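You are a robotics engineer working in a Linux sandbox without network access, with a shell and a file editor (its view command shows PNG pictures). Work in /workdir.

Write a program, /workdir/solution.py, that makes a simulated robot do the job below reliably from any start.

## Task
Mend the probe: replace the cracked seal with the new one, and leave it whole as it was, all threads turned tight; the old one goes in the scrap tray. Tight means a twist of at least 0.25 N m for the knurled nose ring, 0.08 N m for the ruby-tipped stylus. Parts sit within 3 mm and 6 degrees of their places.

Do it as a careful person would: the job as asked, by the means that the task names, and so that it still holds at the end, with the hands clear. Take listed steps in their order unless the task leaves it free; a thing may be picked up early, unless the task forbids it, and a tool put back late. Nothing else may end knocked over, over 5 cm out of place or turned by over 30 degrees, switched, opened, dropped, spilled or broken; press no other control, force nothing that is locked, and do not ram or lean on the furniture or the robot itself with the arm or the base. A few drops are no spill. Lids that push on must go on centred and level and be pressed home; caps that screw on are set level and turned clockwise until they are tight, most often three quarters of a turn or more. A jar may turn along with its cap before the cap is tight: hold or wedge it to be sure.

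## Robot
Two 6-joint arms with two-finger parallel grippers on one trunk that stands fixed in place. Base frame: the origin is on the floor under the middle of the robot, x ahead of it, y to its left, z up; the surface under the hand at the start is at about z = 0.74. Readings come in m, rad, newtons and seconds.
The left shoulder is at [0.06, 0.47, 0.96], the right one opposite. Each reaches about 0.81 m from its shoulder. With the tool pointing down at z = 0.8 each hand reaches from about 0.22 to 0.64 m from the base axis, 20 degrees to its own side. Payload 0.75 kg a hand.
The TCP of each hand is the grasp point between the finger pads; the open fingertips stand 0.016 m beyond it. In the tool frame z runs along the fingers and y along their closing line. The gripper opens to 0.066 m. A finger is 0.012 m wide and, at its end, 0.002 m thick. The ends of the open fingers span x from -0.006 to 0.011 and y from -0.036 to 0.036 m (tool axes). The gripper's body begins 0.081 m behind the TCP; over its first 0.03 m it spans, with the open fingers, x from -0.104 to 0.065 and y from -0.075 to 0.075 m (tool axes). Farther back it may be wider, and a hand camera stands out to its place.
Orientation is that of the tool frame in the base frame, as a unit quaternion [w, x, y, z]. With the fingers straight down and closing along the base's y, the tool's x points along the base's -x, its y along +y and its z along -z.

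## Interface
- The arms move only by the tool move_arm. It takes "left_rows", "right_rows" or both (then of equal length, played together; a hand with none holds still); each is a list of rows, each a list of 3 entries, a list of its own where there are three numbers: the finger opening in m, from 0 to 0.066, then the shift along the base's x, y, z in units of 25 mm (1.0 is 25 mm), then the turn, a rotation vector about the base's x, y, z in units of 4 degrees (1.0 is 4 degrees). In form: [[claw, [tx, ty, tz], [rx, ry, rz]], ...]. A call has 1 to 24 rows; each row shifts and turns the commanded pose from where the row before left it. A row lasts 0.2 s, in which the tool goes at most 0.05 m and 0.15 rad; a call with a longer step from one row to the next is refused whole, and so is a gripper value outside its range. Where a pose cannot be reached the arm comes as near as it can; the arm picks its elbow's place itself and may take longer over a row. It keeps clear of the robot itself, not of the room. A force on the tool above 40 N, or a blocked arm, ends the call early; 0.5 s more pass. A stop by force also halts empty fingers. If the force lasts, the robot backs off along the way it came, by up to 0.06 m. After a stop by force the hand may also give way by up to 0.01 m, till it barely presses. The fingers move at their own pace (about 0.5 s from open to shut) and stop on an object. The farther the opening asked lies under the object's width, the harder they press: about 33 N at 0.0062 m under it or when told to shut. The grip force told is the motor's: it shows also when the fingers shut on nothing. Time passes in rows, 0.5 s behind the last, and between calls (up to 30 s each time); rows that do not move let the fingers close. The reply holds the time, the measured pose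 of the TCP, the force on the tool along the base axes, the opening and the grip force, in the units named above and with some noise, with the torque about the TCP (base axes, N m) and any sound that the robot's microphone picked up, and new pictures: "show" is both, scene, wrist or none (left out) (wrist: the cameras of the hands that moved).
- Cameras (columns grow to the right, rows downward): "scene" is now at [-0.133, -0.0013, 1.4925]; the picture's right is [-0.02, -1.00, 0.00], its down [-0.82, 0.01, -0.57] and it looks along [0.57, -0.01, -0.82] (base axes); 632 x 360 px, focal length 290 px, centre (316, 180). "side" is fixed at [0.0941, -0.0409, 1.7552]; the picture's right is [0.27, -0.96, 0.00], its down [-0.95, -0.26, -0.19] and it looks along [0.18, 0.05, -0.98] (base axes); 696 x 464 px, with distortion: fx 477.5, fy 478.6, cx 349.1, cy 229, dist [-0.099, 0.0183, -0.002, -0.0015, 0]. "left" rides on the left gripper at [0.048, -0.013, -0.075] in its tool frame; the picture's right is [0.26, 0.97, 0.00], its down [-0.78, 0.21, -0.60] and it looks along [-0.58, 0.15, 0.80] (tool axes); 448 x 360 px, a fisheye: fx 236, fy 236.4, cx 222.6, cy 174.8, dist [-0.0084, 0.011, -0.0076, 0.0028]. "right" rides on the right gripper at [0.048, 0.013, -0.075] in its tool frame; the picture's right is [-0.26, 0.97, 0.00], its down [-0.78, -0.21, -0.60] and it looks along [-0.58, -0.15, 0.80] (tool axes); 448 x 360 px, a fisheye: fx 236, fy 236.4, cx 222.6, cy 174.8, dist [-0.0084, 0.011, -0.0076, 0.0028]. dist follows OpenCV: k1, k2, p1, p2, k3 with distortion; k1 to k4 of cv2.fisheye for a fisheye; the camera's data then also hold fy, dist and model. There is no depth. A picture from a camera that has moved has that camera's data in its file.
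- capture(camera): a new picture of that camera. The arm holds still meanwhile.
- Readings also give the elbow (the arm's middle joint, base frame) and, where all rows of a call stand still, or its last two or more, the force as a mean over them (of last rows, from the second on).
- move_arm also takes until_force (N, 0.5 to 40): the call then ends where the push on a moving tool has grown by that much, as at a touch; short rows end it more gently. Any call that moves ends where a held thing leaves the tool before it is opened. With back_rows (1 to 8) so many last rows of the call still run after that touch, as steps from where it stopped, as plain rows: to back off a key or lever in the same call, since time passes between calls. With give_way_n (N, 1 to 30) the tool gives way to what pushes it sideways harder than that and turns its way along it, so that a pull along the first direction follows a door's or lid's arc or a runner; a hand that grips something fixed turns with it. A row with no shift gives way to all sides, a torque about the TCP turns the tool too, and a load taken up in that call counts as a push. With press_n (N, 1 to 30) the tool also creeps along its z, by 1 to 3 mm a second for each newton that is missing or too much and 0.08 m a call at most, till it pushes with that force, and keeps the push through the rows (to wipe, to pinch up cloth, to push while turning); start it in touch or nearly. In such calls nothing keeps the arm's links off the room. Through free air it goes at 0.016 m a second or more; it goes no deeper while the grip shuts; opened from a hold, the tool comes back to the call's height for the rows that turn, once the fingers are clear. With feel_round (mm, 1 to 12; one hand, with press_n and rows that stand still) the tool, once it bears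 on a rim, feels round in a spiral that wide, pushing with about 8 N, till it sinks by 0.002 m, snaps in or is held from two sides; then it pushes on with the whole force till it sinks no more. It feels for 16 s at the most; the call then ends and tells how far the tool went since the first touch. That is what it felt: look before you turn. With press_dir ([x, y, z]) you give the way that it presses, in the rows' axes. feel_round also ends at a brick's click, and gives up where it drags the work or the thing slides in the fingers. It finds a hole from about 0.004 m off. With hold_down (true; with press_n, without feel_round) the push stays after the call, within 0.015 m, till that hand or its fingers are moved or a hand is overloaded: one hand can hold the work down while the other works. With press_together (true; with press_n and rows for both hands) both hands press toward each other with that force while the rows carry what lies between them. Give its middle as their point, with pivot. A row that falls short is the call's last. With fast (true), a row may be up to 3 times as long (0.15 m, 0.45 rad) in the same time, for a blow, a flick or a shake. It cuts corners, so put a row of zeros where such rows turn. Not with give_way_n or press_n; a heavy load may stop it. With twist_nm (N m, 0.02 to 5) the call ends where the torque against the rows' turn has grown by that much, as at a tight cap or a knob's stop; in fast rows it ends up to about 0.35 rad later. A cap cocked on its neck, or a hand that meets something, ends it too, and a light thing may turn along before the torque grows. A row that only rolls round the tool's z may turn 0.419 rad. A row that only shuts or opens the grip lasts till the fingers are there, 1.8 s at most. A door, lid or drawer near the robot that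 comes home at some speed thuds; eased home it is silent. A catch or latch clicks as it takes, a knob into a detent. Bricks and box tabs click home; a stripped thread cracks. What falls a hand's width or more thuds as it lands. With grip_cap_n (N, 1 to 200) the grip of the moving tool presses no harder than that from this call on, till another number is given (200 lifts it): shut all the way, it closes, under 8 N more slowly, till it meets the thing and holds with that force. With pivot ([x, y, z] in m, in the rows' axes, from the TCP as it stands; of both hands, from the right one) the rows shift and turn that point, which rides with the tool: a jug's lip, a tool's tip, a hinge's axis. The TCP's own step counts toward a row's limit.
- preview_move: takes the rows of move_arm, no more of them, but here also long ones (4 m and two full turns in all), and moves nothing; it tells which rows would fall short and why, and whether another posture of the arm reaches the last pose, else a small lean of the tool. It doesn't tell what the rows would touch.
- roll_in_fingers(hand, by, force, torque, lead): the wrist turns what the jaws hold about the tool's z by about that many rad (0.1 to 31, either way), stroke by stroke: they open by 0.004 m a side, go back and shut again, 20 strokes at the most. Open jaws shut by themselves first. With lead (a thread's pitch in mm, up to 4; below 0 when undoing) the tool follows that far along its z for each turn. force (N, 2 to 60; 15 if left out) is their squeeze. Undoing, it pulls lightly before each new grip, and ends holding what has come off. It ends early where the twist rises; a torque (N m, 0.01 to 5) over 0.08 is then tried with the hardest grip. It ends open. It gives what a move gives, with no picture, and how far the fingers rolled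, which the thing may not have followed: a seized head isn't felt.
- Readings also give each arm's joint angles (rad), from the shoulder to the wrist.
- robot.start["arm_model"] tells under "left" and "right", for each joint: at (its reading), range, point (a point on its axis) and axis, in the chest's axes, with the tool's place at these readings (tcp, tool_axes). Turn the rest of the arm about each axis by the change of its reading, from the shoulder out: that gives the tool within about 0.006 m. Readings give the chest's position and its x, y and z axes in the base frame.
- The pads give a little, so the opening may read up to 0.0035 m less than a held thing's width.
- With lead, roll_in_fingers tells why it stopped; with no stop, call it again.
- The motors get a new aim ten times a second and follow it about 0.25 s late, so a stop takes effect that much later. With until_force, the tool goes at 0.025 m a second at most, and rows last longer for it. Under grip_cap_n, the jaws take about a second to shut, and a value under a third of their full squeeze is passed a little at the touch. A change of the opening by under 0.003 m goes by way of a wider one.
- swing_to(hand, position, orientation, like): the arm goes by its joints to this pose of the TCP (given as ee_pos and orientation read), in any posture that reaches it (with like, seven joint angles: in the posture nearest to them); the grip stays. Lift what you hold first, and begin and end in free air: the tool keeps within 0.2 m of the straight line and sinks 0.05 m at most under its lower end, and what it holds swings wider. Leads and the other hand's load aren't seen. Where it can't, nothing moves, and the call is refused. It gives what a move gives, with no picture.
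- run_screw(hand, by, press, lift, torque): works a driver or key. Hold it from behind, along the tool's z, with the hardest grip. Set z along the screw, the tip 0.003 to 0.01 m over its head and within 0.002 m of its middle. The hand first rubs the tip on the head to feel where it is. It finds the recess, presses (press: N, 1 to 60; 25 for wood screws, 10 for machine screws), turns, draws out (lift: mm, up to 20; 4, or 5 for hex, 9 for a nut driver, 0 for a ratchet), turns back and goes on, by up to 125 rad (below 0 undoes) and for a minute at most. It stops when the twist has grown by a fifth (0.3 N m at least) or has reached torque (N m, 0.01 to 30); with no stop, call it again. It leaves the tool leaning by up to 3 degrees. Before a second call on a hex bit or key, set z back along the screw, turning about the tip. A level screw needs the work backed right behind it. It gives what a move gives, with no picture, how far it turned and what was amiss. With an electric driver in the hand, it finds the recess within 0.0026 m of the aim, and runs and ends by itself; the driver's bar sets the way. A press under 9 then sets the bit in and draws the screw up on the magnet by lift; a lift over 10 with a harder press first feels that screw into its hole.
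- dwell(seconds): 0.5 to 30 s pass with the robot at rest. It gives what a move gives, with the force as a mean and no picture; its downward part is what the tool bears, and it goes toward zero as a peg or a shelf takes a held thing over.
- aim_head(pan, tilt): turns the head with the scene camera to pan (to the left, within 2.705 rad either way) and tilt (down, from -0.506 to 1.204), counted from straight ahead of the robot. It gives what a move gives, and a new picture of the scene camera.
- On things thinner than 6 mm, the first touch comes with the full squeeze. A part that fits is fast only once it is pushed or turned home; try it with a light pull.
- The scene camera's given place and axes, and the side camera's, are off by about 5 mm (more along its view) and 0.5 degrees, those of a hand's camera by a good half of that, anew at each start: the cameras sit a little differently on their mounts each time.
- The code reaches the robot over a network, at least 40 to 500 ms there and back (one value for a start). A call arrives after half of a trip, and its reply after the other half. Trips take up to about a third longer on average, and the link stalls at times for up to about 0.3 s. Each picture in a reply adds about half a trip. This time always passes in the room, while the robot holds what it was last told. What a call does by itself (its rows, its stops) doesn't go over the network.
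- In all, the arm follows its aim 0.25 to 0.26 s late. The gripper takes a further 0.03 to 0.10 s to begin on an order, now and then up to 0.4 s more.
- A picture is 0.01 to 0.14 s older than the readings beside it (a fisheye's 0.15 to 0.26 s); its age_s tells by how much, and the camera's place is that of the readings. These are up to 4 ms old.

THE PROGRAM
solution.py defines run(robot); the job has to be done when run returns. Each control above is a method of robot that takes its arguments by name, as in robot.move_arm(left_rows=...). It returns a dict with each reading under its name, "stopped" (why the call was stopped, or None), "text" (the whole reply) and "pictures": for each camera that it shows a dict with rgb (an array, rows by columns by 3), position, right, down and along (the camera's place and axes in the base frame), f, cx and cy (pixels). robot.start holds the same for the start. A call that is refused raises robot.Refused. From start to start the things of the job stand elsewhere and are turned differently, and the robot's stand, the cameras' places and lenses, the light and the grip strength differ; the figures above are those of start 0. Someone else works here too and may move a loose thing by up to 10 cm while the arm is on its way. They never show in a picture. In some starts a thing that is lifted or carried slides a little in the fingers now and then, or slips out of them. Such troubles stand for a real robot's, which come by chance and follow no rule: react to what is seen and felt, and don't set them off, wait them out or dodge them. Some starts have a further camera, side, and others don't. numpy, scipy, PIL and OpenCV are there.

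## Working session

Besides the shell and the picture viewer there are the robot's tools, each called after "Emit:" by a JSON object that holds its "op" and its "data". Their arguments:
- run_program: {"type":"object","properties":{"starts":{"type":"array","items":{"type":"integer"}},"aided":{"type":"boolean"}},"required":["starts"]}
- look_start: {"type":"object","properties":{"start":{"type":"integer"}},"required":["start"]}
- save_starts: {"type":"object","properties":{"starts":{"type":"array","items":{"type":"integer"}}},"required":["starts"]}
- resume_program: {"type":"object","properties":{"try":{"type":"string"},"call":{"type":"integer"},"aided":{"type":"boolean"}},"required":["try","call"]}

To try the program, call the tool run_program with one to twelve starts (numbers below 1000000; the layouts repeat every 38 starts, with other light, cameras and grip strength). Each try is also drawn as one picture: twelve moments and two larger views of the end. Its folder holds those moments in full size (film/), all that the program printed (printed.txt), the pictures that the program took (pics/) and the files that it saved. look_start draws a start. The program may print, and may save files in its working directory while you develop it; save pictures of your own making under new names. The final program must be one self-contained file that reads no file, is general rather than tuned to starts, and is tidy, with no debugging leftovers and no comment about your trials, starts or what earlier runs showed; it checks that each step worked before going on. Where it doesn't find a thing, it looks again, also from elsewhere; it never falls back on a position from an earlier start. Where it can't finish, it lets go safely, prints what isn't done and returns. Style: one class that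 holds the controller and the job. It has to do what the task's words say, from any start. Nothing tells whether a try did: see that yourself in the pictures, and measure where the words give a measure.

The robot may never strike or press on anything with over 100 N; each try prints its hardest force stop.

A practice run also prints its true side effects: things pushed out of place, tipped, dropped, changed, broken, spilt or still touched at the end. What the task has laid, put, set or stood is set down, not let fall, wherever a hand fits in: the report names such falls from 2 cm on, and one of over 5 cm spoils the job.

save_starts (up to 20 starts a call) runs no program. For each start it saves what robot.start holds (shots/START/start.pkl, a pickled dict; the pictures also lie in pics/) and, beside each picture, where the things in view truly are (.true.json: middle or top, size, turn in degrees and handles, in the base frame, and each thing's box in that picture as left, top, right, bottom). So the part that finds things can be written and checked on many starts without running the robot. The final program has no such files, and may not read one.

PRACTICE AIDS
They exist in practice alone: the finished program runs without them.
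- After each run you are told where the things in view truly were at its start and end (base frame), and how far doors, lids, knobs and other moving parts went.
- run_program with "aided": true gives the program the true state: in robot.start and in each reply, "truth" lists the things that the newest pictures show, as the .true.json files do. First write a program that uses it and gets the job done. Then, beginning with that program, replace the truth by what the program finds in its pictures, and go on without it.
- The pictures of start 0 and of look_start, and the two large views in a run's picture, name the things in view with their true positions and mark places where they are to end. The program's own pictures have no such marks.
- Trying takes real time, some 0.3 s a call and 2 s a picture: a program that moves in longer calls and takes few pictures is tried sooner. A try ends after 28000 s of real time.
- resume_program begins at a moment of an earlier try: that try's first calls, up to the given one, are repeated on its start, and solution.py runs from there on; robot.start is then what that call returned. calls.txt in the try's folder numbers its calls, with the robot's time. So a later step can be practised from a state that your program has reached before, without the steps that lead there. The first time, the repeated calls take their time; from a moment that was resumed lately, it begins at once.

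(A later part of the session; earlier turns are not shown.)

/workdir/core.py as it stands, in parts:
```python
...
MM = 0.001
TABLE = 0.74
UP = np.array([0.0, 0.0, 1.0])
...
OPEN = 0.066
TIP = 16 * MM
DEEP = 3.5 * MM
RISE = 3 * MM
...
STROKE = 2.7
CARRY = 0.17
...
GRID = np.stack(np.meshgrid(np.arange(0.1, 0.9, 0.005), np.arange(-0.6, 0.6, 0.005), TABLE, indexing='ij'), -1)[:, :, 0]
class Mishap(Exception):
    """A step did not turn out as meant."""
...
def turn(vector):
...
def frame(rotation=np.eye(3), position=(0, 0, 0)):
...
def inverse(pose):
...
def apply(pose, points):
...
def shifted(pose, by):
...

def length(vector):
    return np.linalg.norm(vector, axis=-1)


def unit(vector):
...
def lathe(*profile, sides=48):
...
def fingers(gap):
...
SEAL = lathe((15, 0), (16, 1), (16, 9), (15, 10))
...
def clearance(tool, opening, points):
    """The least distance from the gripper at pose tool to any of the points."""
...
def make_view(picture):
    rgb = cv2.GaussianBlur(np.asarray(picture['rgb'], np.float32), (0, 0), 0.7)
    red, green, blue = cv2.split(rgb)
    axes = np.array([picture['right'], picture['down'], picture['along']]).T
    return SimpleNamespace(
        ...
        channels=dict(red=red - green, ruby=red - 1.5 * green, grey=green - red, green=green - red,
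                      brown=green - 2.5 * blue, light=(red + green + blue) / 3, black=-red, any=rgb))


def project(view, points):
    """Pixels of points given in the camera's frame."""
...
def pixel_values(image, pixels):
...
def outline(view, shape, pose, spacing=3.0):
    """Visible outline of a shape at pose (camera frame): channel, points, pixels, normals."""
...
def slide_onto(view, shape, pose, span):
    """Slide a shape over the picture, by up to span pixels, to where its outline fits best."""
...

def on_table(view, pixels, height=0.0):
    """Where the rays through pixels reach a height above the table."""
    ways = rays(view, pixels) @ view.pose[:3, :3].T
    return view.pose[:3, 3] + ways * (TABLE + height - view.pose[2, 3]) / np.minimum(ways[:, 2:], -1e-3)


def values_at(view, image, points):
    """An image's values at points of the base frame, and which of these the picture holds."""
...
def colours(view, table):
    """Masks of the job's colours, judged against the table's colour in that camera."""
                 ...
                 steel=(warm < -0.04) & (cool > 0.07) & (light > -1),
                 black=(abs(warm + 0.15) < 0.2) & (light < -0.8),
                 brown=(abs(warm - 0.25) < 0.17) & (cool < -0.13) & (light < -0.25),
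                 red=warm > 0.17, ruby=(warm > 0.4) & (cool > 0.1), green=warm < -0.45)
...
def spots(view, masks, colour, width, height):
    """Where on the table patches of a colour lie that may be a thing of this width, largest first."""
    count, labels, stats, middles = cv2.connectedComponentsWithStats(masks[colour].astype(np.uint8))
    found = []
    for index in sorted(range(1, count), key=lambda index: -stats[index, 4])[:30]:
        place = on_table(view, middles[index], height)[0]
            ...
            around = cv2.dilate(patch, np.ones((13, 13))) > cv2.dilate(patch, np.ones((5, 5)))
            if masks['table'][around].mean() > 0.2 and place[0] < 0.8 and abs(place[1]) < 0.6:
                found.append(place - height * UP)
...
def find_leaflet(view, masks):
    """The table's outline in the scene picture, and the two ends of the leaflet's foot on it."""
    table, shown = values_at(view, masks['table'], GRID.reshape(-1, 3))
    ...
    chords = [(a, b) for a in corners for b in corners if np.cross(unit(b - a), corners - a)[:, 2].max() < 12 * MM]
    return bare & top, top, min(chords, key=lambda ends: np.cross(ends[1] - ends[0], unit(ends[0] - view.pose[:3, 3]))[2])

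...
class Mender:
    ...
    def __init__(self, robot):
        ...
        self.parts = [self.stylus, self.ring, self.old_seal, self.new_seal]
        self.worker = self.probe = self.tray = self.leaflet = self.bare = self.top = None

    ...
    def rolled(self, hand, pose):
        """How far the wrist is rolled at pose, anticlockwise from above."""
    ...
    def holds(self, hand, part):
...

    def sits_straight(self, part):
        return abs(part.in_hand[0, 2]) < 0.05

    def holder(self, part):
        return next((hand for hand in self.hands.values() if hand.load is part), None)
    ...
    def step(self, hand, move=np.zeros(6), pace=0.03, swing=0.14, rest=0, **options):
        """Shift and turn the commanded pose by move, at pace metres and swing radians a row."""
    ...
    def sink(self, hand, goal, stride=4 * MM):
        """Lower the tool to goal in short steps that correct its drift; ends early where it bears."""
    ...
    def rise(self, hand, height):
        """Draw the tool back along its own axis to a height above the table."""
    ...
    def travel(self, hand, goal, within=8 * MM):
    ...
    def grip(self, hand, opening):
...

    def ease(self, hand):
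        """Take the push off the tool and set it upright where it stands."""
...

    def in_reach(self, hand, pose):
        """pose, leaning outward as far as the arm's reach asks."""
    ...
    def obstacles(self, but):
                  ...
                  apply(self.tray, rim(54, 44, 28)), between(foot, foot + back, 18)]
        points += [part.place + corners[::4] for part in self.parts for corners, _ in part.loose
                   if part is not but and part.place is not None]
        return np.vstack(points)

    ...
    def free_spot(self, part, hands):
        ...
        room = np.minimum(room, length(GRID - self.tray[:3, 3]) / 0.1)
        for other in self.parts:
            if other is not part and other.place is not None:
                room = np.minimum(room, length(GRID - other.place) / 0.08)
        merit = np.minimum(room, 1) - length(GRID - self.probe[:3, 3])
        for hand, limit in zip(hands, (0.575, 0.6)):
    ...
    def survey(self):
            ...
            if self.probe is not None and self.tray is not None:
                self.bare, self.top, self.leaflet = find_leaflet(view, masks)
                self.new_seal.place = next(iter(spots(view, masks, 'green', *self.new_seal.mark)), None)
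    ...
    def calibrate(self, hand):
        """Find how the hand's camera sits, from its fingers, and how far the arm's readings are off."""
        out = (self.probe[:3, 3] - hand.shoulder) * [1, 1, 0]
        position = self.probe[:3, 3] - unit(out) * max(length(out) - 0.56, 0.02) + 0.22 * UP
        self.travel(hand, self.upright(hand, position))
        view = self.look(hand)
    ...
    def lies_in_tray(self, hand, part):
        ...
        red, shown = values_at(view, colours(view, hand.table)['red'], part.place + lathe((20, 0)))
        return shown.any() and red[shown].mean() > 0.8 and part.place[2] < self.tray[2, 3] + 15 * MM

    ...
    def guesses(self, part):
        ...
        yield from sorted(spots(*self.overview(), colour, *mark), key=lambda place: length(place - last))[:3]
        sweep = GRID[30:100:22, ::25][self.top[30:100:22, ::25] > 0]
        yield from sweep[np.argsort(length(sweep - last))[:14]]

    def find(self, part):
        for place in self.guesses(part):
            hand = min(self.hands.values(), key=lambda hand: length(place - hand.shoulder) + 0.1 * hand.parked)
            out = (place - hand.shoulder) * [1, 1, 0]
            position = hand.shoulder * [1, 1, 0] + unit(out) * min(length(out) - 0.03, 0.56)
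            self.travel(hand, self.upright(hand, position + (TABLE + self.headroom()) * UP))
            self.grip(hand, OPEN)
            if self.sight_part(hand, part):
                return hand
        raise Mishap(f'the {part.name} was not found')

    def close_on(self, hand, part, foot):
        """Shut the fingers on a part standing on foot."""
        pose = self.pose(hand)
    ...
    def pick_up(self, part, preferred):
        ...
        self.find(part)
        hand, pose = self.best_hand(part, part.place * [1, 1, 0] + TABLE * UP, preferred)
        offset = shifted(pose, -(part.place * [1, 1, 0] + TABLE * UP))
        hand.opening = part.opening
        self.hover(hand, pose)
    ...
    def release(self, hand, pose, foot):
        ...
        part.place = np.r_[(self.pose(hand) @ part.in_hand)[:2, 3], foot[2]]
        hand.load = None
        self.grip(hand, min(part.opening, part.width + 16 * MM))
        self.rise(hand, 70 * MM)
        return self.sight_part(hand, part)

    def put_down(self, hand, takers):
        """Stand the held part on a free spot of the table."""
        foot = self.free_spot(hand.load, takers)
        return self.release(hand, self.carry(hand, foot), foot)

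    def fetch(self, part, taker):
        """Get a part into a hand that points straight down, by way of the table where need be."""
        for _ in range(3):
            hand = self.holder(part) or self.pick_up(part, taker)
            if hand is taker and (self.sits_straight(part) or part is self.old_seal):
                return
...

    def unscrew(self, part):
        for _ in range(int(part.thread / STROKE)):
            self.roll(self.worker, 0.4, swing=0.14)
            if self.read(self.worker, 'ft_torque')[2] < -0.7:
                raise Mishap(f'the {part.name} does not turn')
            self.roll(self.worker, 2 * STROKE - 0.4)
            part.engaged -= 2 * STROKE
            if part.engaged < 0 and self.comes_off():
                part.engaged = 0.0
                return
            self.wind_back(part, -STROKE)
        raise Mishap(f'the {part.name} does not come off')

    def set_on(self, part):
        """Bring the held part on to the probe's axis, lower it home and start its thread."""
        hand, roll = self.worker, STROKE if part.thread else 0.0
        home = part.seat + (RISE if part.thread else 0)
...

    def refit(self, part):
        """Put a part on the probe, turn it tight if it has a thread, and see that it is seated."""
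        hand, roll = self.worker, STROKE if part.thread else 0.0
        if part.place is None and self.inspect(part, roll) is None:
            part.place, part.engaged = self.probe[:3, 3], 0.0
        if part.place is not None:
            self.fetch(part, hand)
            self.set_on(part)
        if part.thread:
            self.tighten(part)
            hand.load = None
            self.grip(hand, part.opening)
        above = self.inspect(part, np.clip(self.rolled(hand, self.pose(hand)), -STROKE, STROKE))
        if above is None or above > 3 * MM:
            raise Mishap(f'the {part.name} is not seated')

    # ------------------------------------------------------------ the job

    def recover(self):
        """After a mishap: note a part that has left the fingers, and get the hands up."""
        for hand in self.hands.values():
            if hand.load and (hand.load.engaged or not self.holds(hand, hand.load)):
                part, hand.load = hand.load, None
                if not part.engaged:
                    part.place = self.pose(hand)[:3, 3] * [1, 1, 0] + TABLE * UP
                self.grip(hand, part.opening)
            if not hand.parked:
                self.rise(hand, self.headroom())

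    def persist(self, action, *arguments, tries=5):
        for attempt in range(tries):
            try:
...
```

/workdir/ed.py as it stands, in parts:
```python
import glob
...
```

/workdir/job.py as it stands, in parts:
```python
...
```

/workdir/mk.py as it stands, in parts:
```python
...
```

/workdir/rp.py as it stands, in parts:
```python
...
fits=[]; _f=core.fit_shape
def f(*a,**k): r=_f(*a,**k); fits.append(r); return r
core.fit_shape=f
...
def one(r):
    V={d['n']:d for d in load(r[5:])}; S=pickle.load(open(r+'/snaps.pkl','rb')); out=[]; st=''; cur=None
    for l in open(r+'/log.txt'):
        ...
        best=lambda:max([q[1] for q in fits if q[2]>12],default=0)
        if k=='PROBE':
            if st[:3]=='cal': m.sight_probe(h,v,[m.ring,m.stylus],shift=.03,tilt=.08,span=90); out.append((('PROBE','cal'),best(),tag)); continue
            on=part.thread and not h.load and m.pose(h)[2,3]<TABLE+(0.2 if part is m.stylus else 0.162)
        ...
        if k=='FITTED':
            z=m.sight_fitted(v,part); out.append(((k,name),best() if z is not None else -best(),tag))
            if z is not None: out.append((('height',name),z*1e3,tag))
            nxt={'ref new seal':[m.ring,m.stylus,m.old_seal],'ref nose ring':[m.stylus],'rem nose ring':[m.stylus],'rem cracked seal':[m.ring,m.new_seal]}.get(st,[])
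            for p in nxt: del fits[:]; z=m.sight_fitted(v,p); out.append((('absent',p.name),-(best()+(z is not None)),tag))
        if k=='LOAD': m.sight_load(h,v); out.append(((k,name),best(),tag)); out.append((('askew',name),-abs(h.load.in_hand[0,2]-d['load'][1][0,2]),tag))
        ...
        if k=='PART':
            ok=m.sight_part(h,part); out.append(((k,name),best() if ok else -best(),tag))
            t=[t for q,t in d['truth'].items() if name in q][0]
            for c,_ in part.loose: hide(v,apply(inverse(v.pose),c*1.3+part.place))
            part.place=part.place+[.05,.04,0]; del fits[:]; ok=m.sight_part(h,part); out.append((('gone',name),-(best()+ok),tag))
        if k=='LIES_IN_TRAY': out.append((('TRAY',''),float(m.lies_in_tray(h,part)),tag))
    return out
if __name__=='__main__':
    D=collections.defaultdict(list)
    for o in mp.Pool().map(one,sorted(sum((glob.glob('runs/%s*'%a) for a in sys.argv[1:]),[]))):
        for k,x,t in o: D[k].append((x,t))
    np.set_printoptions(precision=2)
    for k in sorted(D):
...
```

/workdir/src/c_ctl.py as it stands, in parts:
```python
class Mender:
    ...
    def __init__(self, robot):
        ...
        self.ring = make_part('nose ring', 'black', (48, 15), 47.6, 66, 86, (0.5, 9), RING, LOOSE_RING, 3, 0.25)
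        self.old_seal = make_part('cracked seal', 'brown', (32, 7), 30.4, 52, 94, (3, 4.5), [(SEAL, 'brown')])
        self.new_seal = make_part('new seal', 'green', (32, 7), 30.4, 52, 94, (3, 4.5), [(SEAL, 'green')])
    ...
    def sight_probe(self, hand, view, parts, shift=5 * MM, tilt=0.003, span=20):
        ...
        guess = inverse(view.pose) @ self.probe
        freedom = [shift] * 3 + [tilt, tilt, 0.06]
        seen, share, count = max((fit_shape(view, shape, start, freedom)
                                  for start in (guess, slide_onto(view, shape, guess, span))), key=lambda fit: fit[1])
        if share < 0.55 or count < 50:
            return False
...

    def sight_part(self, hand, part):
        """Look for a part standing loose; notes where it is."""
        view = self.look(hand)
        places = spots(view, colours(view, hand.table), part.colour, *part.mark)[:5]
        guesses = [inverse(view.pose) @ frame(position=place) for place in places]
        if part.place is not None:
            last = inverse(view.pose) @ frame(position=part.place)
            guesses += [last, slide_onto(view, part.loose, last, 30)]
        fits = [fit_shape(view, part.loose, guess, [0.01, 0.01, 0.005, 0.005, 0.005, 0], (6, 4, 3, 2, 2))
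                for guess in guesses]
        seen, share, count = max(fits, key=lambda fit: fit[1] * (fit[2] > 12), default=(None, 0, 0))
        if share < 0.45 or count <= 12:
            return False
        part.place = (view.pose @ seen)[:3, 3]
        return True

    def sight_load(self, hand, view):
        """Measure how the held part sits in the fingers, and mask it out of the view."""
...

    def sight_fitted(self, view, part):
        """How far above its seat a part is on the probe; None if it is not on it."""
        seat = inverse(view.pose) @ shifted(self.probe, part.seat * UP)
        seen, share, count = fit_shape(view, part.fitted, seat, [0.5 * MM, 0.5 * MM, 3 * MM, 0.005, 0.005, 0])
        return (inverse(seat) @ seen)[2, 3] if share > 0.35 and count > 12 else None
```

```bash
cd /workdir && python3 - <<'E'
from ed import *
rep("[(SEAL, 'brown')])","[(SEAL, 'any')])")
rep("""    red, green, blue = cv2.split(rgb)
""","""    even = rgb * (170 / (cv2.blur(rgb.mean(2), (81, 81)) + 50))[..., None]
    red, green, blue = cv2.split(even)
""")
rep("""                      brown=green - 2.5 * blue, light=(red + green + blue) / 3, black=-red, any=rgb))""","""                      light=(red + green + blue) / 3, black=-red, any=even))""")
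rep("""


def on_table(view""",'''

def inside(view, shape, pose):
    """Pixels a little way within the outline of a shape's foremost solid."""
    middle = project(view, apply(pose, shape[-1][0].mean(0)))
    return np.vstack([middle] + [0.7 * pixels + 0.3 * middle for _, _, pixels, _ in outline(view, shape[-1:], pose)])


def on_table(view''')
E
python3 mk.py job.py; python3 - <<'E'
s=open('/workdir/rp.py').read()
s=s.replace("def f(*a,**k): r=_f(*a,**k); fits.append(r); return r","def f(*a,**k): r=_f(*a,**k); fits.append(r+(a[1],)); return r")
s=s.replace("        if k=='PROBE':\n","""        def tint(kind,p):
            q=max(fits,key=lambda q:q[1]*(q[2]>12))
            if q[1]<0.3: return
            px=inside(v,q[3],q[0]); t=np.log((np.median(pixel_values(v.rgb,px),0)+4)/(h.table+4))
            T.append((kind,p.name,t[0]-t[1],t[1],t[2]-t[1],pixel_values(colours(v,h.table)[p.colour],px).mean(),tag))
        if k=='PROBE':
""",1)
s=s.replace("z=m.sight_fitted(v,part);","z=m.sight_fitted(v,part); tint('on',part);").replace("z=m.sight_fitted(v,p);","z=m.sight_fitted(v,p); tint('off',p);")
s=s.replace("            ok=m.sight_part(h,part);","            ok=m.sight_part(h,part); tint('tab',part);").replace("del fits[:]; ok=m.sight_part(h,part);","del fits[:]; ok=m.sight_part(h,part); tint('gone',part);")
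s=s.replace("out=[]; st=''","T=[]; out=[]; st=''").replace("    return out\n","    return out,T\n").replace("    for o in mp","    TT=[]\n    for o,T in mp").replace("        for k,x,t in o:","        TT+=T\n        for k,x,t in o:")
s+="""    pickle.dump(TT,open('v/tints.pkl','wb'))
"""
open('/workdir/rp.py','w').write(s)
E
python3 rp.py 031 032 | grep -v '^height\|^askew [ns]\|new seal'; cat > tn.py <<'E'
import pickle,numpy as np
np.set_printoptions(precision=2,suppress=True,linewidth=200)
T=pickle.load(open('v/tints.pkl','rb'))
for k in sorted({(t[1],t[0]) for t in T}):
    a=np.array([t[2:6] for t in T if (t[1],t[0])==k]); print(*k,len(a),*np.percentile(a,[0,5,95,100],axis=0).T)
E
python3 tn.py
```

```text
FITTED cracked seal 20 [0.46 0.47 0.59 0.78 0.89] 032_120:123 031_30:123
FITTED nose ring 41 [0.86 0.88 0.88 0.91 0.96] 032_119:333 031_17:82
FITTED stylus 40 [0.72 0.75 0.82 0.97 1.  ] 031_12:434 031_32:391
LOAD cracked seal 106 [0.74 0.91 0.93 0.98 1.  ] 032_125:185 031_32:151
LOAD nose ring 80 [0.63 0.66 0.72 0.77 0.94] 031_32:124 032_120:244
LOAD stylus 80 [0.59 0.77 0.82 0.91 1.  ] 031_27:58 032_121:61
PART cracked seal 100 [0.63 0.67 0.72 0.88 1.  ] 031_9:166 032_120:145
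PART nose ring 138 [0.61 0.69 0.77 0.97 1.  ] 032_120:238 031_32:250
PART stylus 120 [0.6  0.66 0.72 0.84 1.  ] 031_22:344 031_27:321
PROBE  363 [0.77 0.84 0.88 0.96 1.  ] 032_119:119 032_132:78
PROBE cal 62 [0.49 0.61 0.68 0.86 0.97] 032_128:9 032_115:9
TRAY  21 [0.  0.6 1.  1.  1. ] 031_17:159 031_12:172
absent cracked seal 20 [-1.96 -1.94 -1.91 -1.8  -1.69] 031_9:273 032_142:283
absent nose ring 40 [-0.29 -0.24 -0.21 -0.15 -0.07] 032_115:133 032_125:124
absent stylus 61 [-0.17 -0.17 -0.15 -0.11 -0.05] 031_30:241 031_27:310
askew cracked seal 106 [-0.46 -0.   -0.   -0.   -0.  ] 031_30:186 031_17:146
bare cracked seal 40 [-1.59 -1.3  -0.24 -0.13  0.  ] 032_132:205 032_130:175
bare nose ring 40 [-0.35 -0.33 -0.26 -0.18 -0.04] 032_132:208 032_132:205
gone cracked seal 100 [-1.84 -1.6  -0.44 -0.26  0.  ] 032_115:168 032_115:166
gone nose ring 138 [-1.54 -0.37 -0.29 -0.12  0.  ] 032_121:235 031_17:249
gone stylus 120 [-1.5  -0.44 -0.36 -0.22  0.  ] 032_118:308 032_120:303
cracked seal gone 38 [-0.17 -0.12  0.85  1.22] [-1.94 -1.74  0.02  0.16] [-0.3  -0.19  0.17  0.29] [0.   0.   0.28 0.62]
cracked seal off 23 [-1.13 -1.13 -0.18 -0.17] [-0.69 -0.63 -0.03  0.16] [-0.28 -0.27  0.24  0.26] [0. 0. 0. 0.]
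cracked seal on 20 [0.12 0.13 0.18 0.18] [-1.09 -1.07 -0.79 -0.74] [-0.24 -0.22 -0.11 -0.11] [0.35 0.35 0.94 0.96]
cracked seal tab 100 [0.1  0.13 0.19 0.27] [-1.85 -1.36 -0.59 -0.46] [-0.37 -0.29 -0.11 -0.08] [0.21 0.45 0.98 1.  ]
new seal gone 3 [-0.16 -0.15 -0.05 -0.04] [-0.98 -0.94  0.14  0.22] [0.15 0.16 0.25 0.26] [0. 0. 0. 0.]
new seal on 20 [-1.14 -1.13 -0.93 -0.88] [-0.71 -0.65 -0.31 -0.3 ] [-0.29 -0.27 -0.2  -0.2 ] [0.98 0.98 0.98 0.98]
new seal tab 161 [-1.27 -1.14 -0.97 -0.87] [-1.46 -0.89 -0.05  0.07] [-0.54 -0.31 -0.21 -0.15] [0.97 0.97 1.   1.  ]
nose ring gone 15 [-0.15 -0.15  0.6   0.66] [-0.95 -0.89  0.13  0.18] [-0.07 -0.05  0.22  0.22] [0.   0.   0.55 0.67]
nose ring off 3 [-0.23 -0.22 -0.15 -0.15] [-0.57 -0.55  0.02  0.06] [0.09 0.1  0.23 0.24] [0. 0. 0. 0.]
nose ring on 41 [-0.19 -0.18 -0.14 -0.13] [-1.58 -1.37 -0.85 -0.79] [0.24 0.24 0.33 0.33] [0.46 0.54 0.99 0.99]
nose ring tab 138 [-0.2  -0.19 -0.13 -0.09] [-1.97 -1.66 -0.74 -0.54] [0.13 0.21 0.31 0.33] [0.31 0.41 1.   1.  ]
stylus gone 24 [-0.16 -0.14  0.75  0.87] [-1.81 -1.4  -0.12  0.4 ] [-0.29 -0.14  0.23  0.24] [0.   0.   0.09 0.18]
stylus on 40 [0.74 0.83 1.22 1.23] [-1.63 -1.59 -1.15 -1.11] [0.27 0.29 0.58 0.61] [1. 1. 1. 1.]
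stylus tab 120 [0.51 0.67 1.53 1.67] [-2.32 -2.1  -0.83 -0.67] [0.1  0.18 0.78 0.91] [0.54 0.89 1.   1.  ]
```

```bash
cd /workdir && python3 - <<'E'
from ed import *
fun('inside','''
def fit_part(view, shape, mask, pose, freedom):
    """As fit_shape, for a thing of the mask's colour; gives the pose and the share, 0 where the colour is wrong."""
    pose, share, count = fit_shape(view, shape, pose, freedom, (7, 5, 3, 2, 2))
    middle = project(view, apply(pose, shape[-1][0].mean(0)))
    inside = [0.7 * pixels + 0.3 * middle for _, _, pixels, _ in outline(view, shape[-1:], pose)]
    return pose, share * (count > 12 and pixel_values(mask, np.vstack([middle] + inside)).mean() > 0.2)
''')
rep("black=(abs(warm + 0.15) < 0.2) & (light < -0.8)","black=(abs(warm + 0.15) < 0.2) & (cool > 0.03) & (light < -0.6)")
rep("brown=(abs(warm - 0.25) < 0.17) & (cool < -0.13) & (light < -0.25)","brown=(abs(warm - 0.22) < 0.15) & (cool < -0.09) & (light < -0.3)")
fun('sight_part','''
    def sight_part(self, hand, part):
        """Look for a part standing loose; notes where it is."""
        view = self.look(hand)
        masks = colours(view, hand.table)
        guesses = [inverse(view.pose) @ frame(position=place)
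                   for place in spots(view, masks, part.colour, *part.mark)[:5]]
        if part.place is not None:
            guesses.append(inverse(view.pose) @ frame(position=part.place))
        guesses += [slide_onto(view, part.loose, guess, 24) for guess in guesses]
        fits = [fit_part(view, part.loose, masks[part.colour], guess, [0.01, 0.01, 0.005, 0.005, 0.005, 0])
                for guess in guesses]
        seen, share = max(fits, key=lambda fit: fit[1], default=(None, 0))
        if share > 0.45:
            part.place = (view.pose @ seen)[:3, 3]
        return share > 0.45
''')
fun('sight_fitted','''
    def sight_fitted(self, view, part):
        """How far above its seat a part is on the probe; None if it is not on it."""
        seat = inverse(view.pose) @ shifted(self.probe, part.seat * UP)
        seen, share = fit_part(view, part.fitted, colours(view, self.worker.table)[part.colour], seat,
                               [0.5 * MM, 0.5 * MM, 3 * MM, 0.005, 0.005, 0])
        return (inverse(seat) @ seen)[2, 3] if share > 0.3 else None
''')
rep("""        freedom = [shift] * 3 + [tilt, tilt, 0.06]
        seen, share, count = max((fit_shape(view, shape, start, freedom)
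                                  for start in (guess, slide_onto(view, shape, guess, span))), key=lambda fit: fit[1])
""","""        slants = [(0, 0, 0)] + [(x, y, 0) for x in (-tilt, tilt) for y in (-tilt, tilt) if tilt > 0.05]
        guesses = [guess] + [slide_onto(view, shape, guess @ frame(turn(slant)), span) for slant in slants]
        fits = [fit_shape(view, shape, guess, [shift] * 3 + [tilt, tilt, 0.06]) for guess in guesses]
        seen, share, count = max(fits, key=lambda fit: fit[1])
""")
s=open('/workdir/rp.py').read()
import re
s=re.sub(r"        def tint.*?tag\)\)\n","",s,1,re.S); s=re.sub(r" tint\([^)]*\);","",s)
s=s.replace("            t=[t for q,t in d['truth'].items() if name in q][0]\n","""            if ok and m.pose(h)[2,3]>TABLE+.14:
                P=part.place; part.place=None; ok=m.sight_part(h,part); out.append((('blind',name),-length(part.place-P)*1e3 if ok else -999,tag)); part.place=P
""").replace("-(best()+(z is not None))","-best()*(z is not None)").replace("-(best()+ok)","-best()*ok")
open('/workdir/rp.py','w').write(s)
E
python3 mk.py job.py; python3 rp.py 031 032 | grep -v '^askew\|LOAD'; python3 - <<'E'
import sys; sys.path.insert(0,'/workdir')
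from rp import *
d=[d for d in load('031_start17') if d['n']==159][0]; m=restore(pickle.load(open('runs/031_start17/snaps.pkl','rb')),158); v=view(d)
print(values_at(v,colours(v,d['table'])['red'],m.old_seal.place+lathe((20,0)))[0].mean(),(m.old_seal.place-m.tray[:3,3])*1e3)
E
grep TRAY runs/031_start17/log.txt
```

```text
FITTED cracked seal 20 [0.44 0.46 0.59 0.79 0.9 ] 032_120:123 031_30:123
FITTED new seal 20 [0.77 0.82 0.88 0.94 1.  ] 031_32:237 031_12:245
FITTED nose ring 41 [0.86 0.87 0.88 0.91 0.96] 032_119:333 032_128:78
FITTED stylus 40 [0.72 0.75 0.82 0.97 1.  ] 031_12:434 031_32:391
PART cracked seal 100 [0.56 0.62 0.69 0.86 1.  ] 031_9:166 032_128:182
PART new seal 163 [0.   0.79 0.89 0.99 1.  ] 031_9:193 031_32:182
PART nose ring 138 [0.6  0.69 0.77 0.97 1.  ] 032_120:238 031_32:250
PART stylus 120 [0.63 0.67 0.71 0.84 1.  ] 031_27:321 031_22:344
PROBE  363 [0.77 0.84 0.88 0.96 1.  ] 032_119:119 032_132:78
PROBE cal 62 [0.64 0.65 0.73 0.86 0.97] 032_118:9 032_128:9
TRAY  21 [0.  0.6 1.  1.  1. ] 031_17:159 031_12:172
absent cracked seal 20 [ 0. -0. -0. -0.  0.] 031_12:245 031_15:241
absent new seal 20 [ 0. -0. -0. -0.  0.] 031_12:143 031_15:122
absent nose ring 40 [ 0.  0. -0. -0.  0.] 031_12:143 031_12:245
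absent stylus 61 [ 0. -0.  0.  0.  0.] 031_12:245 031_12:339
bare cracked seal 40 [ 0.  0. -0. -0.  0.] 031_12:229 031_12:232
bare new seal 40 [ 0.  0. -0. -0.  0.] 031_12:229 031_12:232
bare nose ring 40 [-0.35  0.   -0.   -0.    0.  ] 032_120:205 031_12:229
blind cracked seal 28 [-999.   -999.     -0.38   -0.      0.  ] 031_17:165 032_119:215
blind new seal 64 [-2.97 -2.28  0.   -0.    0.  ] 031_15:168 031_32:176
blind nose ring 48 [-0.25  0.   -0.   -0.    0.  ] 031_12:250 031_12:248
blind stylus 40 [-2.2  -1.7  -1.24 -0.    0.  ] 032_124:361 032_130:281
gone cracked seal 100 [-0.65 -0.56 -0.   -0.    0.  ] 032_119:211 032_128:182
gone new seal 163 [ 0. -0.  0.  0.  0.] 031_12:178 031_12:183
gone nose ring 138 [-0.53  0.   -0.   -0.    0.  ] 032_121:235 031_32:250
gone stylus 120 [ 0. -0. -0. -0.  0.] 031_12:342 031_12:344
height cracked seal 20 [-3.08 -3.02 -0.99  0.12  1.  ] 031_30:123 032_120:123
height new seal 20 [-1.18 -0.96 -0.67  0.16  0.76] 032_132:229 031_27:235
height nose ring 41 [-1.38 -1.08 -0.89 -0.29  2.85] 031_22:77 032_120:74
height stylus 40 [0.08 0.19 0.4  0.97 2.09] 032_120:19 032_133:373
0.7916666666666666 [ 0.4  2.1 -3. ]
146 TRAY [  33.8 -217.4    1.3] ['0.99/108']
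149 TRAY [  34.5 -217.8    0.9] ['0.93/148']
159 LIES_IN_TRAY False  .. 
166 LIES_IN_TRAY True  .. <stdin>:47: DeprecationWarning: 'count' is passed as positional argument
```

```bash
cd /workdir && python3 - <<'E'
from ed import *
rep("red[shown].mean() > 0.8","red[shown].mean() > 0.6")
rep("""    found = []
    for index in sorted(range(1, count)""","""    ground = masks['table'] if colour in ('red', 'ruby') else masks['table'] | masks['red']
    found = []
    for index in sorted(range(1, count)""")
rep("masks['table'][around].mean() > 0.2","ground[around].mean() > 0.2")
fun('sits_straight','''
    def sits_well(self, part):
        """Whether a held part is in line with the tool, centred and deep enough in the fingers."""
        across, _, depth = part.in_hand[:3, 3] - [part.hold[0], 0, TIP + DEEP]
        return abs(part.in_hand[0, 2]) < 0.05 and abs(across) < 4 * MM and depth < 5 * MM
''')
rep("sits_straight","sits_well",0)
fun('unscrew','''
    def unscrew(self, part):
        """Turn the held part anticlockwise, stroke by stroke, till it follows a pull."""
        for stroke in range(int(part.thread / STROKE)):
            if part.engaged <= 0 and self.comes_off():
                part.engaged = 0.0
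                return
            if stroke or part.engaged <= 0:
                self.wind_back(part, -STROKE)
            self.roll(self.worker, 0.4, swing=0.14)
            if self.read(self.worker, 'ft_torque')[2] < -0.7:
                raise Mishap(f'the {part.name} does not turn')
            self.roll(self.worker, 2 * STROKE - 0.4)
            part.engaged -= 2 * STROKE
        raise Mishap(f'the {part.name} does not come off')
''')
fun('set_on','''
    def set_on(self, part, roll):
        """Bring the held part on to the probe's axis and lower it to its seat, or to the start of its thread."""
        hand, home = self.worker, part.seat + (RISE if part.thread else 0)

        def at(height):
            return self.upright(hand, apply(self.probe, height * UP), roll) @ frame(position=-part.in_hand[:3, 3])

        self.travel(hand, self.upright(hand, apply(self.probe, CARRY * UP), roll))
        for height, stride in ((135 * MM, 7 * MM), (home - 2 * MM, 4 * MM)):
            view = self.look(hand)
            self.sight_load(hand, view)
            if not self.sits_well(part):
                raise Mishap(f'the {part.name} sits askew in the fingers')
            if not self.sight_probe(hand, view, self.under(part)):
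                raise Mishap('the camera does not find the probe')
            self.sink(hand, at(height), stride)
        for short in (0 if part is self.stylus else 3 * MM, 3 * MM, 4 * MM):
            if self.pose(hand)[2, 3] > at(home)[2, 3] + short:
                self.step(hand, rest=8, press_n=5, feel_round=4)
                self.ease(hand)
        if self.pose(hand)[2, 3] > at(home)[2, 3] + 4 * MM:
            raise Mishap(f'the {part.name} does not go on')

    def start_thread(self, part):
        """Turn the held part into its thread under a light push, and try it with a pull."""
        self.roll(self.worker, -STROKE, swing=0.3, press_n=3)
        self.ease(self.worker)
        if self.comes_off():
            part.place = self.probe[:3, 3]
            raise Mishap(f'the thread of the {part.name} did not take')
        part.engaged = STROKE
''')
fun('refit','''
    def refit(self, part):
        """Put a part on the probe, turn it tight if it has a thread, and see that it is seated."""
        hand, roll = self.worker, STROKE if part.thread else 0.0
        if not self.holder(part) and (part.place is None or length(part.place - self.probe[:3, 3]) < 40 * MM):
            part.place = self.probe[:3, 3] if self.inspect(part, roll) is None else None
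        if part.place is not None:
            part.engaged = 0.0
            self.fetch(part, hand)
            self.set_on(part, roll)
            part.place = None
        elif part.thread:
            self.take_hold(part, roll)
        if part.thread:
            if not part.engaged:
                self.start_thread(part)
            self.tighten(part)
        self.unhand(hand, part.opening)
        above = self.inspect(part, np.clip(self.rolled(hand, self.pose(hand)), -STROKE, STROKE))
        if above is None or above > 3 * MM:
            raise Mishap(f'the {part.name} is not seated')
''')
rep('''    def ease(self, hand):''','''    def unhand(self, hand, opening):
        hand.load = None
        self.grip(hand, opening)

    def ease(self, hand):''')
rep("""        hand.load = None
        self.grip(hand, min(part.opening, part.width + 16 * MM))""","""        self.unhand(hand, min(part.opening, part.width + 16 * MM))""")
rep("""        hand.load = None
        self.grip(hand, part.opening)
        self.roll""","""        self.unhand(hand, part.opening)
        self.roll""")
fun('recover','''
    def recover(self):
        """After a mishap: let go of what is on the probe, note what has left the fingers, get the hands up."""
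        for hand in self.hands.values():
            part = hand.load
            if part and part.place is None:
                self.unhand(hand, part.opening)
            elif part and not self.holds(hand, part):
                part.place = level(self.pose(hand)[:3, 3])
                self.unhand(hand, part.opening)
            if not hand.parked:
                self.rise(hand, self.headroom())
''')
rep('''def length(vector):''','''def level(point, height=0.0):
    """The point at this height above the table, over or under the given one."""
    return np.array([point[0], point[1], TABLE + height])


def length(vector):''')
rep("""        hand, pose = self.best_hand(part, part.place * [1, 1, 0] + TABLE * UP, preferred)
        offset = shifted(pose, -(part.place * [1, 1, 0] + TABLE * UP))
""","""        hand, pose = self.best_hand(part, level(part.place), preferred)
        offset = shifted(pose, -level(part.place))
""")
fun('find','''
    def find(self, part):
        """Look for a loose part with the nearer hand, from place to place; gives the hand that sees it."""
        for place in self.guesses(part):
            hand = min(self.hands.values(), key=lambda hand: length(place - hand.shoulder) + 0.1 * hand.parked)
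            pose = self.lookout(hand, place, self.headroom())
            if clearance(pose, OPEN, self.obstacles(part)) > 10 * MM:
                self.travel(hand, pose)
                self.grip(hand, OPEN)
                if self.sight_part(hand, part):
                    return hand
        raise Mishap(f'the {part.name} was not found')
''')
rep('''    def in_reach(self, hand, pose):''','''    def lookout(self, hand, place, height):
        """A pose within reach from which the hand's camera has a place in view."""
        out = level(place) - level(hand.shoulder)
        return self.upright(hand, level(hand.shoulder + unit(out) * min(length(out) - 0.025, 0.56), height))

    def in_reach(self, hand, pose):''')
rep("""        out = (self.probe[:3, 3] - hand.shoulder) * [1, 1, 0]
        position = self.probe[:3, 3] - unit(out) * max(length(out) - 0.56, 0.02) + 0.22 * UP
""","""        position = self.lookout(hand, self.probe[:3, 3], 0.22)[:3, 3]
""")
rep("[self.top[30:100:22, ::25] > 0]","[self.bare[30:100:22, ::25] > 0]")
rep("self.bare, self.top, self.leaflet =","self.bare, self.leaflet =")
rep(" = self.bare = self.top = None"," = self.bare = None")
rep("""    return bare & top, top, min(chords, key=lambda ends: np.cross(ends[1] - ends[0], unit(ends[0] - view.pose[:3, 3]))[2])""",
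"""    foot = min(chords, key=lambda ends: np.cross(ends[1] - ends[0], unit(ends[0] - view.pose[:3, 3]))[2])
    return bare & top, foot""")
rep('"""The table\'s outline in the scene picture, and the two ends of the leaflet\'s foot on it."""','"""Where on GRID the scene picture shows bare table, and the two ends of the leaflet\'s foot."""')
fun('put_down','''
    def put_down(self, hand, takers):
        """Stand the held part on a free spot of the table at which the takers can get it again."""
        foot = self.free_spot(hand.load, takers)
        pose = self.carry(hand, foot)
        for other in self.loose(but=hand.load):
            if self.sight_part(hand, other) and length(other.place - foot) < 45 * MM:
                raise Mishap(f'the {other.name} is in the way')
        return self.release(hand, pose, foot)
''')
rep('''    def holder(self, part):''','''    def loose(self, but):
        return [part for part in self.parts if part is not but and part.place is not None]

    def holder(self, part):''')
rep("""        points += [part.place + corners[::4] for part in self.parts for corners, _ in part.loose
                   if part is not but and part.place is not None]
""","""        points += [part.place + corners[::4] for part in self.loose(but) for corners, _ in part.loose]
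""")
rep("""        for other in self.parts:
            if other is not part and other.place is not None:
                room = np.minimum(room, length(GRID - other.place) / 0.08)
""","""        for other in self.loose(but=part):
            room = np.minimum(room, length(GRID - other.place) / 0.08)
""")
E
python3 mk.py job.py; python3 -c "import core"; python3 -m pyflakes core.py 2>&1 | head; awk 'length>120 {print FILENAME": "FNR}' core.py
```

```text
python3.13: No module named pyflakes
core.py: 547
core.py: 737
core.py: 951
```

Emit:
{"op": "run_program", "data": {"starts": [134,137,138,139,140,143,145,147,148,149,150,151], "aided": true}}

```text
start 134: the program ran to its end; ended at 523 s after 392 calls; force stops 0; side effects: none; picture: runs/033_start134/film.png
truly, at the start (base frame, m): new seal middle [0.277, 0.163, 0.745], turned -75.0 degrees; knurled nose ring middle [0.46, 0.1, 0.837], turned -90.0 degrees; ruby-tipped stylus middle [0.46, 0.1, 0.876], turned -90.0 degrees; scrap top [0.342, -0.127, 0.744], turned -79.0 degrees; scrap tray middle [0.342, -0.127, 0.754], turned -79.0 degrees; leaflet middle [0.662, -0.021, 0.873], turned -71.0 degrees
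truly, at the end (base frame, m): new seal middle [0.46, 0.1, 0.839], turned -60.0 degrees; knurled nose ring middle [0.46, 0.1, 0.837], turned 131.0 degrees; ruby-tipped stylus middle [0.46, 0.1, 0.876], turned 7.0 degrees; cracked seal middle [0.344, -0.123, 0.749], turned 165.0 degrees; scrap top [0.344, -0.123, 0.744], turned -79.0 degrees; bearing block middle [0.33, -0.73, 0.753], turned -82.0 degrees
The probe is mended.

start 137: the program ran to its end; ended at 588 s after 358 calls; force stops 0; side effects: none; picture: runs/033_start137/film.png
truly, at the start (base frame, m): new seal middle [0.318, -0.017, 0.745], turned 38.0 degrees; knurled nose ring middle [0.41, -0.1, 0.837], turned -90.0 degrees; ruby-tipped stylus middle [0.41, -0.1, 0.876], turned -90.0 degrees; scrap top [0.367, -0.237, 0.744], turned -116.0 degrees; scrap tray middle [0.367, -0.237, 0.754], turned -116.0 degrees
truly, at the end (base frame, m): new seal middle [0.41, -0.1, 0.839], turned -6.0 degrees; knurled nose ring middle [0.41, -0.1, 0.837], turned 62.0 degrees; ruby-tipped stylus middle [0.41, -0.1, 0.876], turned 8.0 degrees; cracked seal middle [0.366, -0.237, 0.749], turned -159.0 degrees; scrap top [0.367, -0.237, 0.744], turned -116.0 degrees; scrap tray middle [0.367, -0.237, 0.754], turned -116.0 degrees
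201 the nose ring is not where it was
The probe is mended.

start 138: the program ran to its end; ended at 554 s after 396 calls; force stops 0; side effects: none; picture: runs/033_start138/film.png
truly, at the start (base frame, m): new seal middle [0.448, 0.185, 0.745], turned -167.0 degrees; knurled nose ring middle [0.41, -0.05, 0.837], turned -90.0 degrees; ruby-tipped stylus middle [0.41, -0.05, 0.876], turned -90.0 degrees; scrap top [0.277, -0.278, 0.744], turned -99.0 degrees; scrap tray middle [0.277, -0.278, 0.754], turned -99.0 degrees; leaflet middle [0.576, -0.104, 0.873], turned -96.0 degrees
truly, at the end (base frame, m): new seal middle [0.41, -0.05, 0.839], turned -174.0 degrees; knurled nose ring middle [0.41, -0.05, 0.837], turned 57.0 degrees; ruby-tipped stylus middle [0.41, -0.05, 0.876], turned 9.0 degrees; cracked seal middle [0.278, -0.277, 0.749], turned -146.0 degrees; scrap top [0.277, -0.278, 0.744], turned -99.0 degrees; scrap tray middle [0.277, -0.278, 0.754], turned -99.0 degrees
162 the new seal is not where it was
The probe is mended.

start 139: the program ran to its end; ended at 532 s after 404 calls; force stops 0; side effects: none; picture: runs/033_start139/film.png
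truly, at the start (base frame, m): new seal middle [0.456, 0.21, 0.745], turned -70.0 degrees; knurled nose ring middle [0.46, 0.1, 0.837], turned -90.0 degrees; ruby-tipped stylus middle [0.46, 0.1, 0.876], turned -90.0 degrees; scrap top [0.352, -0.113, 0.744], turned -113.0 degrees; scrap tray middle [0.352, -0.113, 0.754], turned -113.0 degrees
truly, at the end (base frame, m): new seal middle [0.46, 0.1, 0.839], turned 172.0 degrees; knurled nose ring middle [0.46, 0.1, 0.837], turned 32.0 degrees; ruby-tipped stylus middle [0.46, 0.1, 0.876], turned 6.0 degrees; cracked seal middle [0.351, -0.115, 0.749], turned -154.0 degrees; scrap top [0.349, -0.116, 0.744], turned -112.0 degrees; bearing block middle [0.33, -0.73, 0.753], turned -82.0 degrees
The probe is mended.

start 140: the program ran to its end; ended at 540 s after 410 calls; force stops 1, the hardest at 40 N; side effects: none; picture: runs/033_start140/film.png
truly, at the start (base frame, m): new seal middle [0.315, 0.102, 0.745], turned 119.0 degrees; knurled nose ring middle [0.41, 0.05, 0.837], turned -90.0 degrees; ruby-tipped stylus middle [0.41, 0.05, 0.876], turned -90.0 degrees; scrap top [0.285, -0.181, 0.744], turned -84.0 degrees; scrap tray middle [0.285, -0.181, 0.754], turned -84.0 degrees
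truly, at the end (base frame, m): new seal middle [0.41, 0.05, 0.839], turned -125.0 degrees; knurled nose ring middle [0.41, 0.05, 0.837], turned 47.0 degrees; ruby-tipped stylus middle [0.41, 0.05, 0.876], turned 0.0 degrees; cracked seal middle [0.284, -0.18, 0.749], turned -162.0 degrees; scrap top [0.285, -0.181, 0.744], turned -84.0 degrees; bearing block middle [0.28, -0.78, 0.753], turned -82.0 degrees; flanged bush middle [0.38, -0.8, 0.755], turned -90.0 degrees
165 the cracked seal is not where it was
180 the cracked seal is not where it was
The probe is mended.

start 143: the program ran to its end; ended at 585 s after 404 calls; force stops 0; side effects: none; picture: runs/033_start143/film.png
truly, at the start (base frame, m): new seal middle [0.359, 0.275, 0.745], turned 35.0 degrees; knurled nose ring middle [0.325, 0.184, 0.837], turned -45.0 degrees; ruby-tipped stylus middle [0.325, 0.184, 0.876], turned -45.0 degrees; scrap top [0.438, -0.105, 0.744], turned -15.0 degrees; leaflet middle [0.494, 0.365, 0.873], turned -41.0 degrees; scrap tray middle [0.438, -0.105, 0.754], turned -15.0 degrees
truly, at the end (base frame, m): new seal middle [0.325, 0.184, 0.839], turned 153.0 degrees; knurled nose ring middle [0.325, 0.184, 0.837], turned 86.0 degrees; ruby-tipped stylus middle [0.325, 0.184, 0.876], turned 56.0 degrees; cracked seal middle [0.439, -0.103, 0.749], turned -51.0 degrees; scrap top [0.44, -0.102, 0.744], turned -15.0 degrees; leaflet middle [0.494, 0.365, 0.873], turned -41.0 degrees
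The probe is mended.

start 145: the program ran to its end; ended at 557 s after 411 calls; force stops 0; side effects: none; picture: runs/033_start145/film.png
truly, at the start (base frame, m): new seal middle [0.276, 0.198, 0.745], turned 134.0 degrees; knurled nose ring middle [0.36, 0.0, 0.837], turned -90.0 degrees; ruby-tipped stylus middle [0.36, 0.0, 0.876], turned -90.0 degrees; scrap top [0.373, -0.158, 0.744], turned -53.0 degrees; scrap tray middle [0.373, -0.158, 0.754], turned -53.0 degrees; leaflet middle [0.617, 0.108, 0.873], turned -91.0 degrees
truly, at the end (base frame, m): new seal middle [0.36, 0.0, 0.839], turned 63.0 degrees; knurled nose ring middle [0.36, 0.0, 0.837], turned 141.0 degrees; ruby-tipped stylus middle [0.36, 0.0, 0.876], turned 11.0 degrees; cracked seal middle [0.376, -0.158, 0.749], turned -113.0 degrees; scrap top [0.374, -0.159, 0.744], turned -53.0 degrees
The probe is mended.

start 147: the program ran to its end; ended at 688 s after 435 calls; force stops 0; side effects: none; picture: runs/033_start147/film.png
truly, at the start (base frame, m): new seal middle [0.288, 0.223, 0.745], turned 81.0 degrees; knurled nose ring middle [0.36, 0.0, 0.837], turned -90.0 degrees; ruby-tipped stylus middle [0.36, 0.0, 0.876], turned -90.0 degrees; scrap top [0.388, -0.23, 0.744], turned -112.0 degrees; scrap tray middle [0.388, -0.23, 0.754], turned -112.0 degrees; leaflet middle [0.626, 0.093, 0.873], turned -102.0 degrees
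truly, at the end (base frame, m): new seal middle [0.36, 0.0, 0.839], turned 68.0 degrees; knurled nose ring middle [0.36, 0.0, 0.837], turned 2.0 degrees; ruby-tipped stylus middle [0.36, 0.0, 0.876], turned 12.0 degrees; cracked seal middle [0.388, -0.23, 0.749], turned 127.0 degrees; scrap top [0.389, -0.229, 0.744], turned -112.0 degrees; scrap tray middle [0.389, -0.229, 0.754], turned -112.0 degrees; bearing block middle [0.23, -0.83, 0.753], turned -82.0 degrees
261 the nose ring slipped
The probe is mended.

start 148: the program ran to its end; ended at 507 s after 394 calls; force stops 0; side effects: none; picture: runs/033_start148/film.png
truly, at the start (base frame, m): new seal middle [0.332, 0.096, 0.745], turned -16.0 degrees; knurled nose ring middle [0.46, 0.1, 0.837], turned -90.0 degrees; ruby-tipped stylus middle [0.46, 0.1, 0.876], turned -90.0 degrees; scrap top [0.403, -0.059, 0.744], turned -66.0 degrees; scrap tray middle [0.403, -0.059, 0.754], turned -66.0 degrees; leaflet middle [0.645, 0.132, 0.873], turned -94.0 degrees
truly, at the end (base frame, m): new seal middle [0.46, 0.1, 0.839], turned -4.0 degrees; knurled nose ring middle [0.46, 0.1, 0.837], turned 42.0 degrees; ruby-tipped stylus middle [0.46, 0.1, 0.876], turned 106.0 degrees; cracked seal middle [0.406, -0.062, 0.749], turned -166.0 degrees; scrap top [0.406, -0.066, 0.744], turned -66.0 degrees; bearing block middle [0.33, -0.73, 0.753], turned -82.0 degrees
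The probe is mended.

start 149: the program ran to its end; ended at 510 s after 398 calls; force stops 0; side effects: none; picture: runs/033_start149/film.png
truly, at the start (base frame, m): new seal middle [0.418, 0.046, 0.745], turned -132.0 degrees; knurled nose ring middle [0.41, -0.05, 0.837], turned -90.0 degrees; ruby-tipped stylus middle [0.41, -0.05, 0.876], turned -90.0 degrees; scrap top [0.408, -0.284, 0.744], turned -53.0 degrees; scrap tray middle [0.408, -0.284, 0.754], turned -53.0 degrees; leaflet middle [0.647, 0.063, 0.873], turned -104.0 degrees
truly, at the end (base frame, m): new seal middle [0.41, -0.05, 0.839], turned -19.0 degrees; knurled nose ring middle [0.41, -0.05, 0.837], turned 46.0 degrees; ruby-tipped stylus middle [0.41, -0.05, 0.876], turned 15.0 degrees; cracked seal middle [0.41, -0.283, 0.749], turned -103.0 degrees; scrap top [0.409, -0.283, 0.744], turned -53.0 degrees; scrap tray middle [0.409, -0.283, 0.754], turned -53.0 degrees
The probe is mended.

start 150: the program ran to its end; ended at 632 s after 412 calls; force stops 1, the hardest at 40 N; side effects: none; picture: runs/033_start150/film.png
truly, at the start (base frame, m): new seal middle [0.302, 0.107, 0.745], turned 5.0 degrees; knurled nose ring middle [0.46, 0.1, 0.837], turned -90.0 degrees; ruby-tipped stylus middle [0.46, 0.1, 0.876], turned -90.0 degrees; scrap top [0.402, -0.119, 0.744], turned -61.0 degrees; scrap tray middle [0.402, -0.119, 0.754], turned -61.0 degrees
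truly, at the end (base frame, m): new seal middle [0.46, 0.1, 0.839], turned 17.0 degrees; knurled nose ring middle [0.46, 0.1, 0.837], turned 40.0 degrees; ruby-tipped stylus middle [0.46, 0.1, 0.876], turned -57.0 degrees; cracked seal middle [0.405, -0.122, 0.749], turned -126.0 degrees; scrap top [0.406, -0.123, 0.744], turned -61.0 degrees; bearing block middle [0.33, -0.73, 0.753], turned -82.0 degrees
54 the left arm was stopped
188 the cracked seal is not where it was
The probe is mended.

start 151: the program ran to its end; ended at 569 s after 437 calls; force stops 0; side effects: none; picture: runs/033_start151/film.png
truly, at the start (base frame, m): new seal middle [0.382, 0.106, 0.745], turned 43.0 degrees; knurled nose ring middle [0.36, 0.0, 0.837], turned -90.0 degrees; ruby-tipped stylus middle [0.36, 0.0, 0.876], turned -90.0 degrees; scrap top [0.27, -0.25, 0.744], turned -100.0 degrees; scrap tray middle [0.27, -0.25, 0.754], turned -100.0 degrees; leaflet middle [0.62, 0.056, 0.873], turned -87.0 degrees
truly, at the end (base frame, m): new seal middle [0.36, 0.0, 0.839], turned -75.0 degrees; knurled nose ring middle [0.36, 0.0, 0.837], turned 50.0 degrees; ruby-tipped stylus middle [0.36, 0.0, 0.876], turned 12.0 degrees; cracked seal middle [0.271, -0.245, 0.749], turned -179.0 degrees; scrap top [0.272, -0.243, 0.744], turned -100.0 degrees; scrap tray middle [0.272, -0.243, 0.754], turned -100.0 degrees; bearing block middle [0.23, -0.83, 0.753], turned -82.0 degrees
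182 the cracked seal is not where it was
285 the nose ring is not where it was
The probe is mended.
```

```bash
cd /workdir && python3 chk.py 033
```

```text
033_start134 | ring b0.11 n16 22@142 37@136 55@131 | ylus b0.11 n18 23@7 23@7 8@7 | F24 fr1 pick4
033_start137 | ring b0.11 n16 26@74 42@68 64@63 | ylus b0.12 n18 18@7 25@7 23@7 | F23 fr1 pick4
033_start138 | ring b0.15 n17 29@67 42@62 54@57 | ylus b0.15 n18 10@9 22@9 19@9 | F25 fr1 pick5
033_start139 | ring b0.12 n18 36@38 39@37 54@32 | ylus b0.15 n18 18@5 23@5 21@5 | F29 fr1 pick4
033_start140 | ring b0.10 n16 22@58 34@53 54@47 | ylus b0.12 n18 22@0 22@0 20@0 | F32 fr1 pick6
033_start143 | ring b0.10 n18 38@94 50@89 76@86 | ylus b0.13 n18 2@56 10@56 18@56 | F22 fr4 pick5
033_start145 | ring b0.14 n17 27@149 42@145 57@141 | ylus b0.12 n18 6@11 23@11 22@11 | F28 fr1 pick4
033_start147 | ring b0.15 n17 25@11 42@6 57@2 | ylus b0.13 n18 12@12 14@12 15@12 | F32 fr1 pick5
    slip  p[-78.7 97.3 20.7] <knu[-78 95 12] y-128 t0>  p[-77.7 94.1 166.6] <knu[-109 94 21] y-117 t20>
033_start148 | ring b0.14 n17 27@51 39@47 54@42 | ylus b0.11 n15 16@111 22@106 26@106 | F27 fr2 pick4
033_start149 | ring b0.17 n19 33@51 45@51 59@46 | ylus b0.14 n16 10@19 18@15 32@15 | F25 fr1 pick4
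033_start150 | ring b0.17 n17 34@45 31@45 52@41 | ylus b0.11 n17 12@-57 11@-57 26@-57 | F27 fr1 pick5
033_start151 | ring b0.14 n18 36@57 51@54 63@50 | ylus b0.12 n18 12@12 5@12 22@12 | F24 fr1 pick6
```

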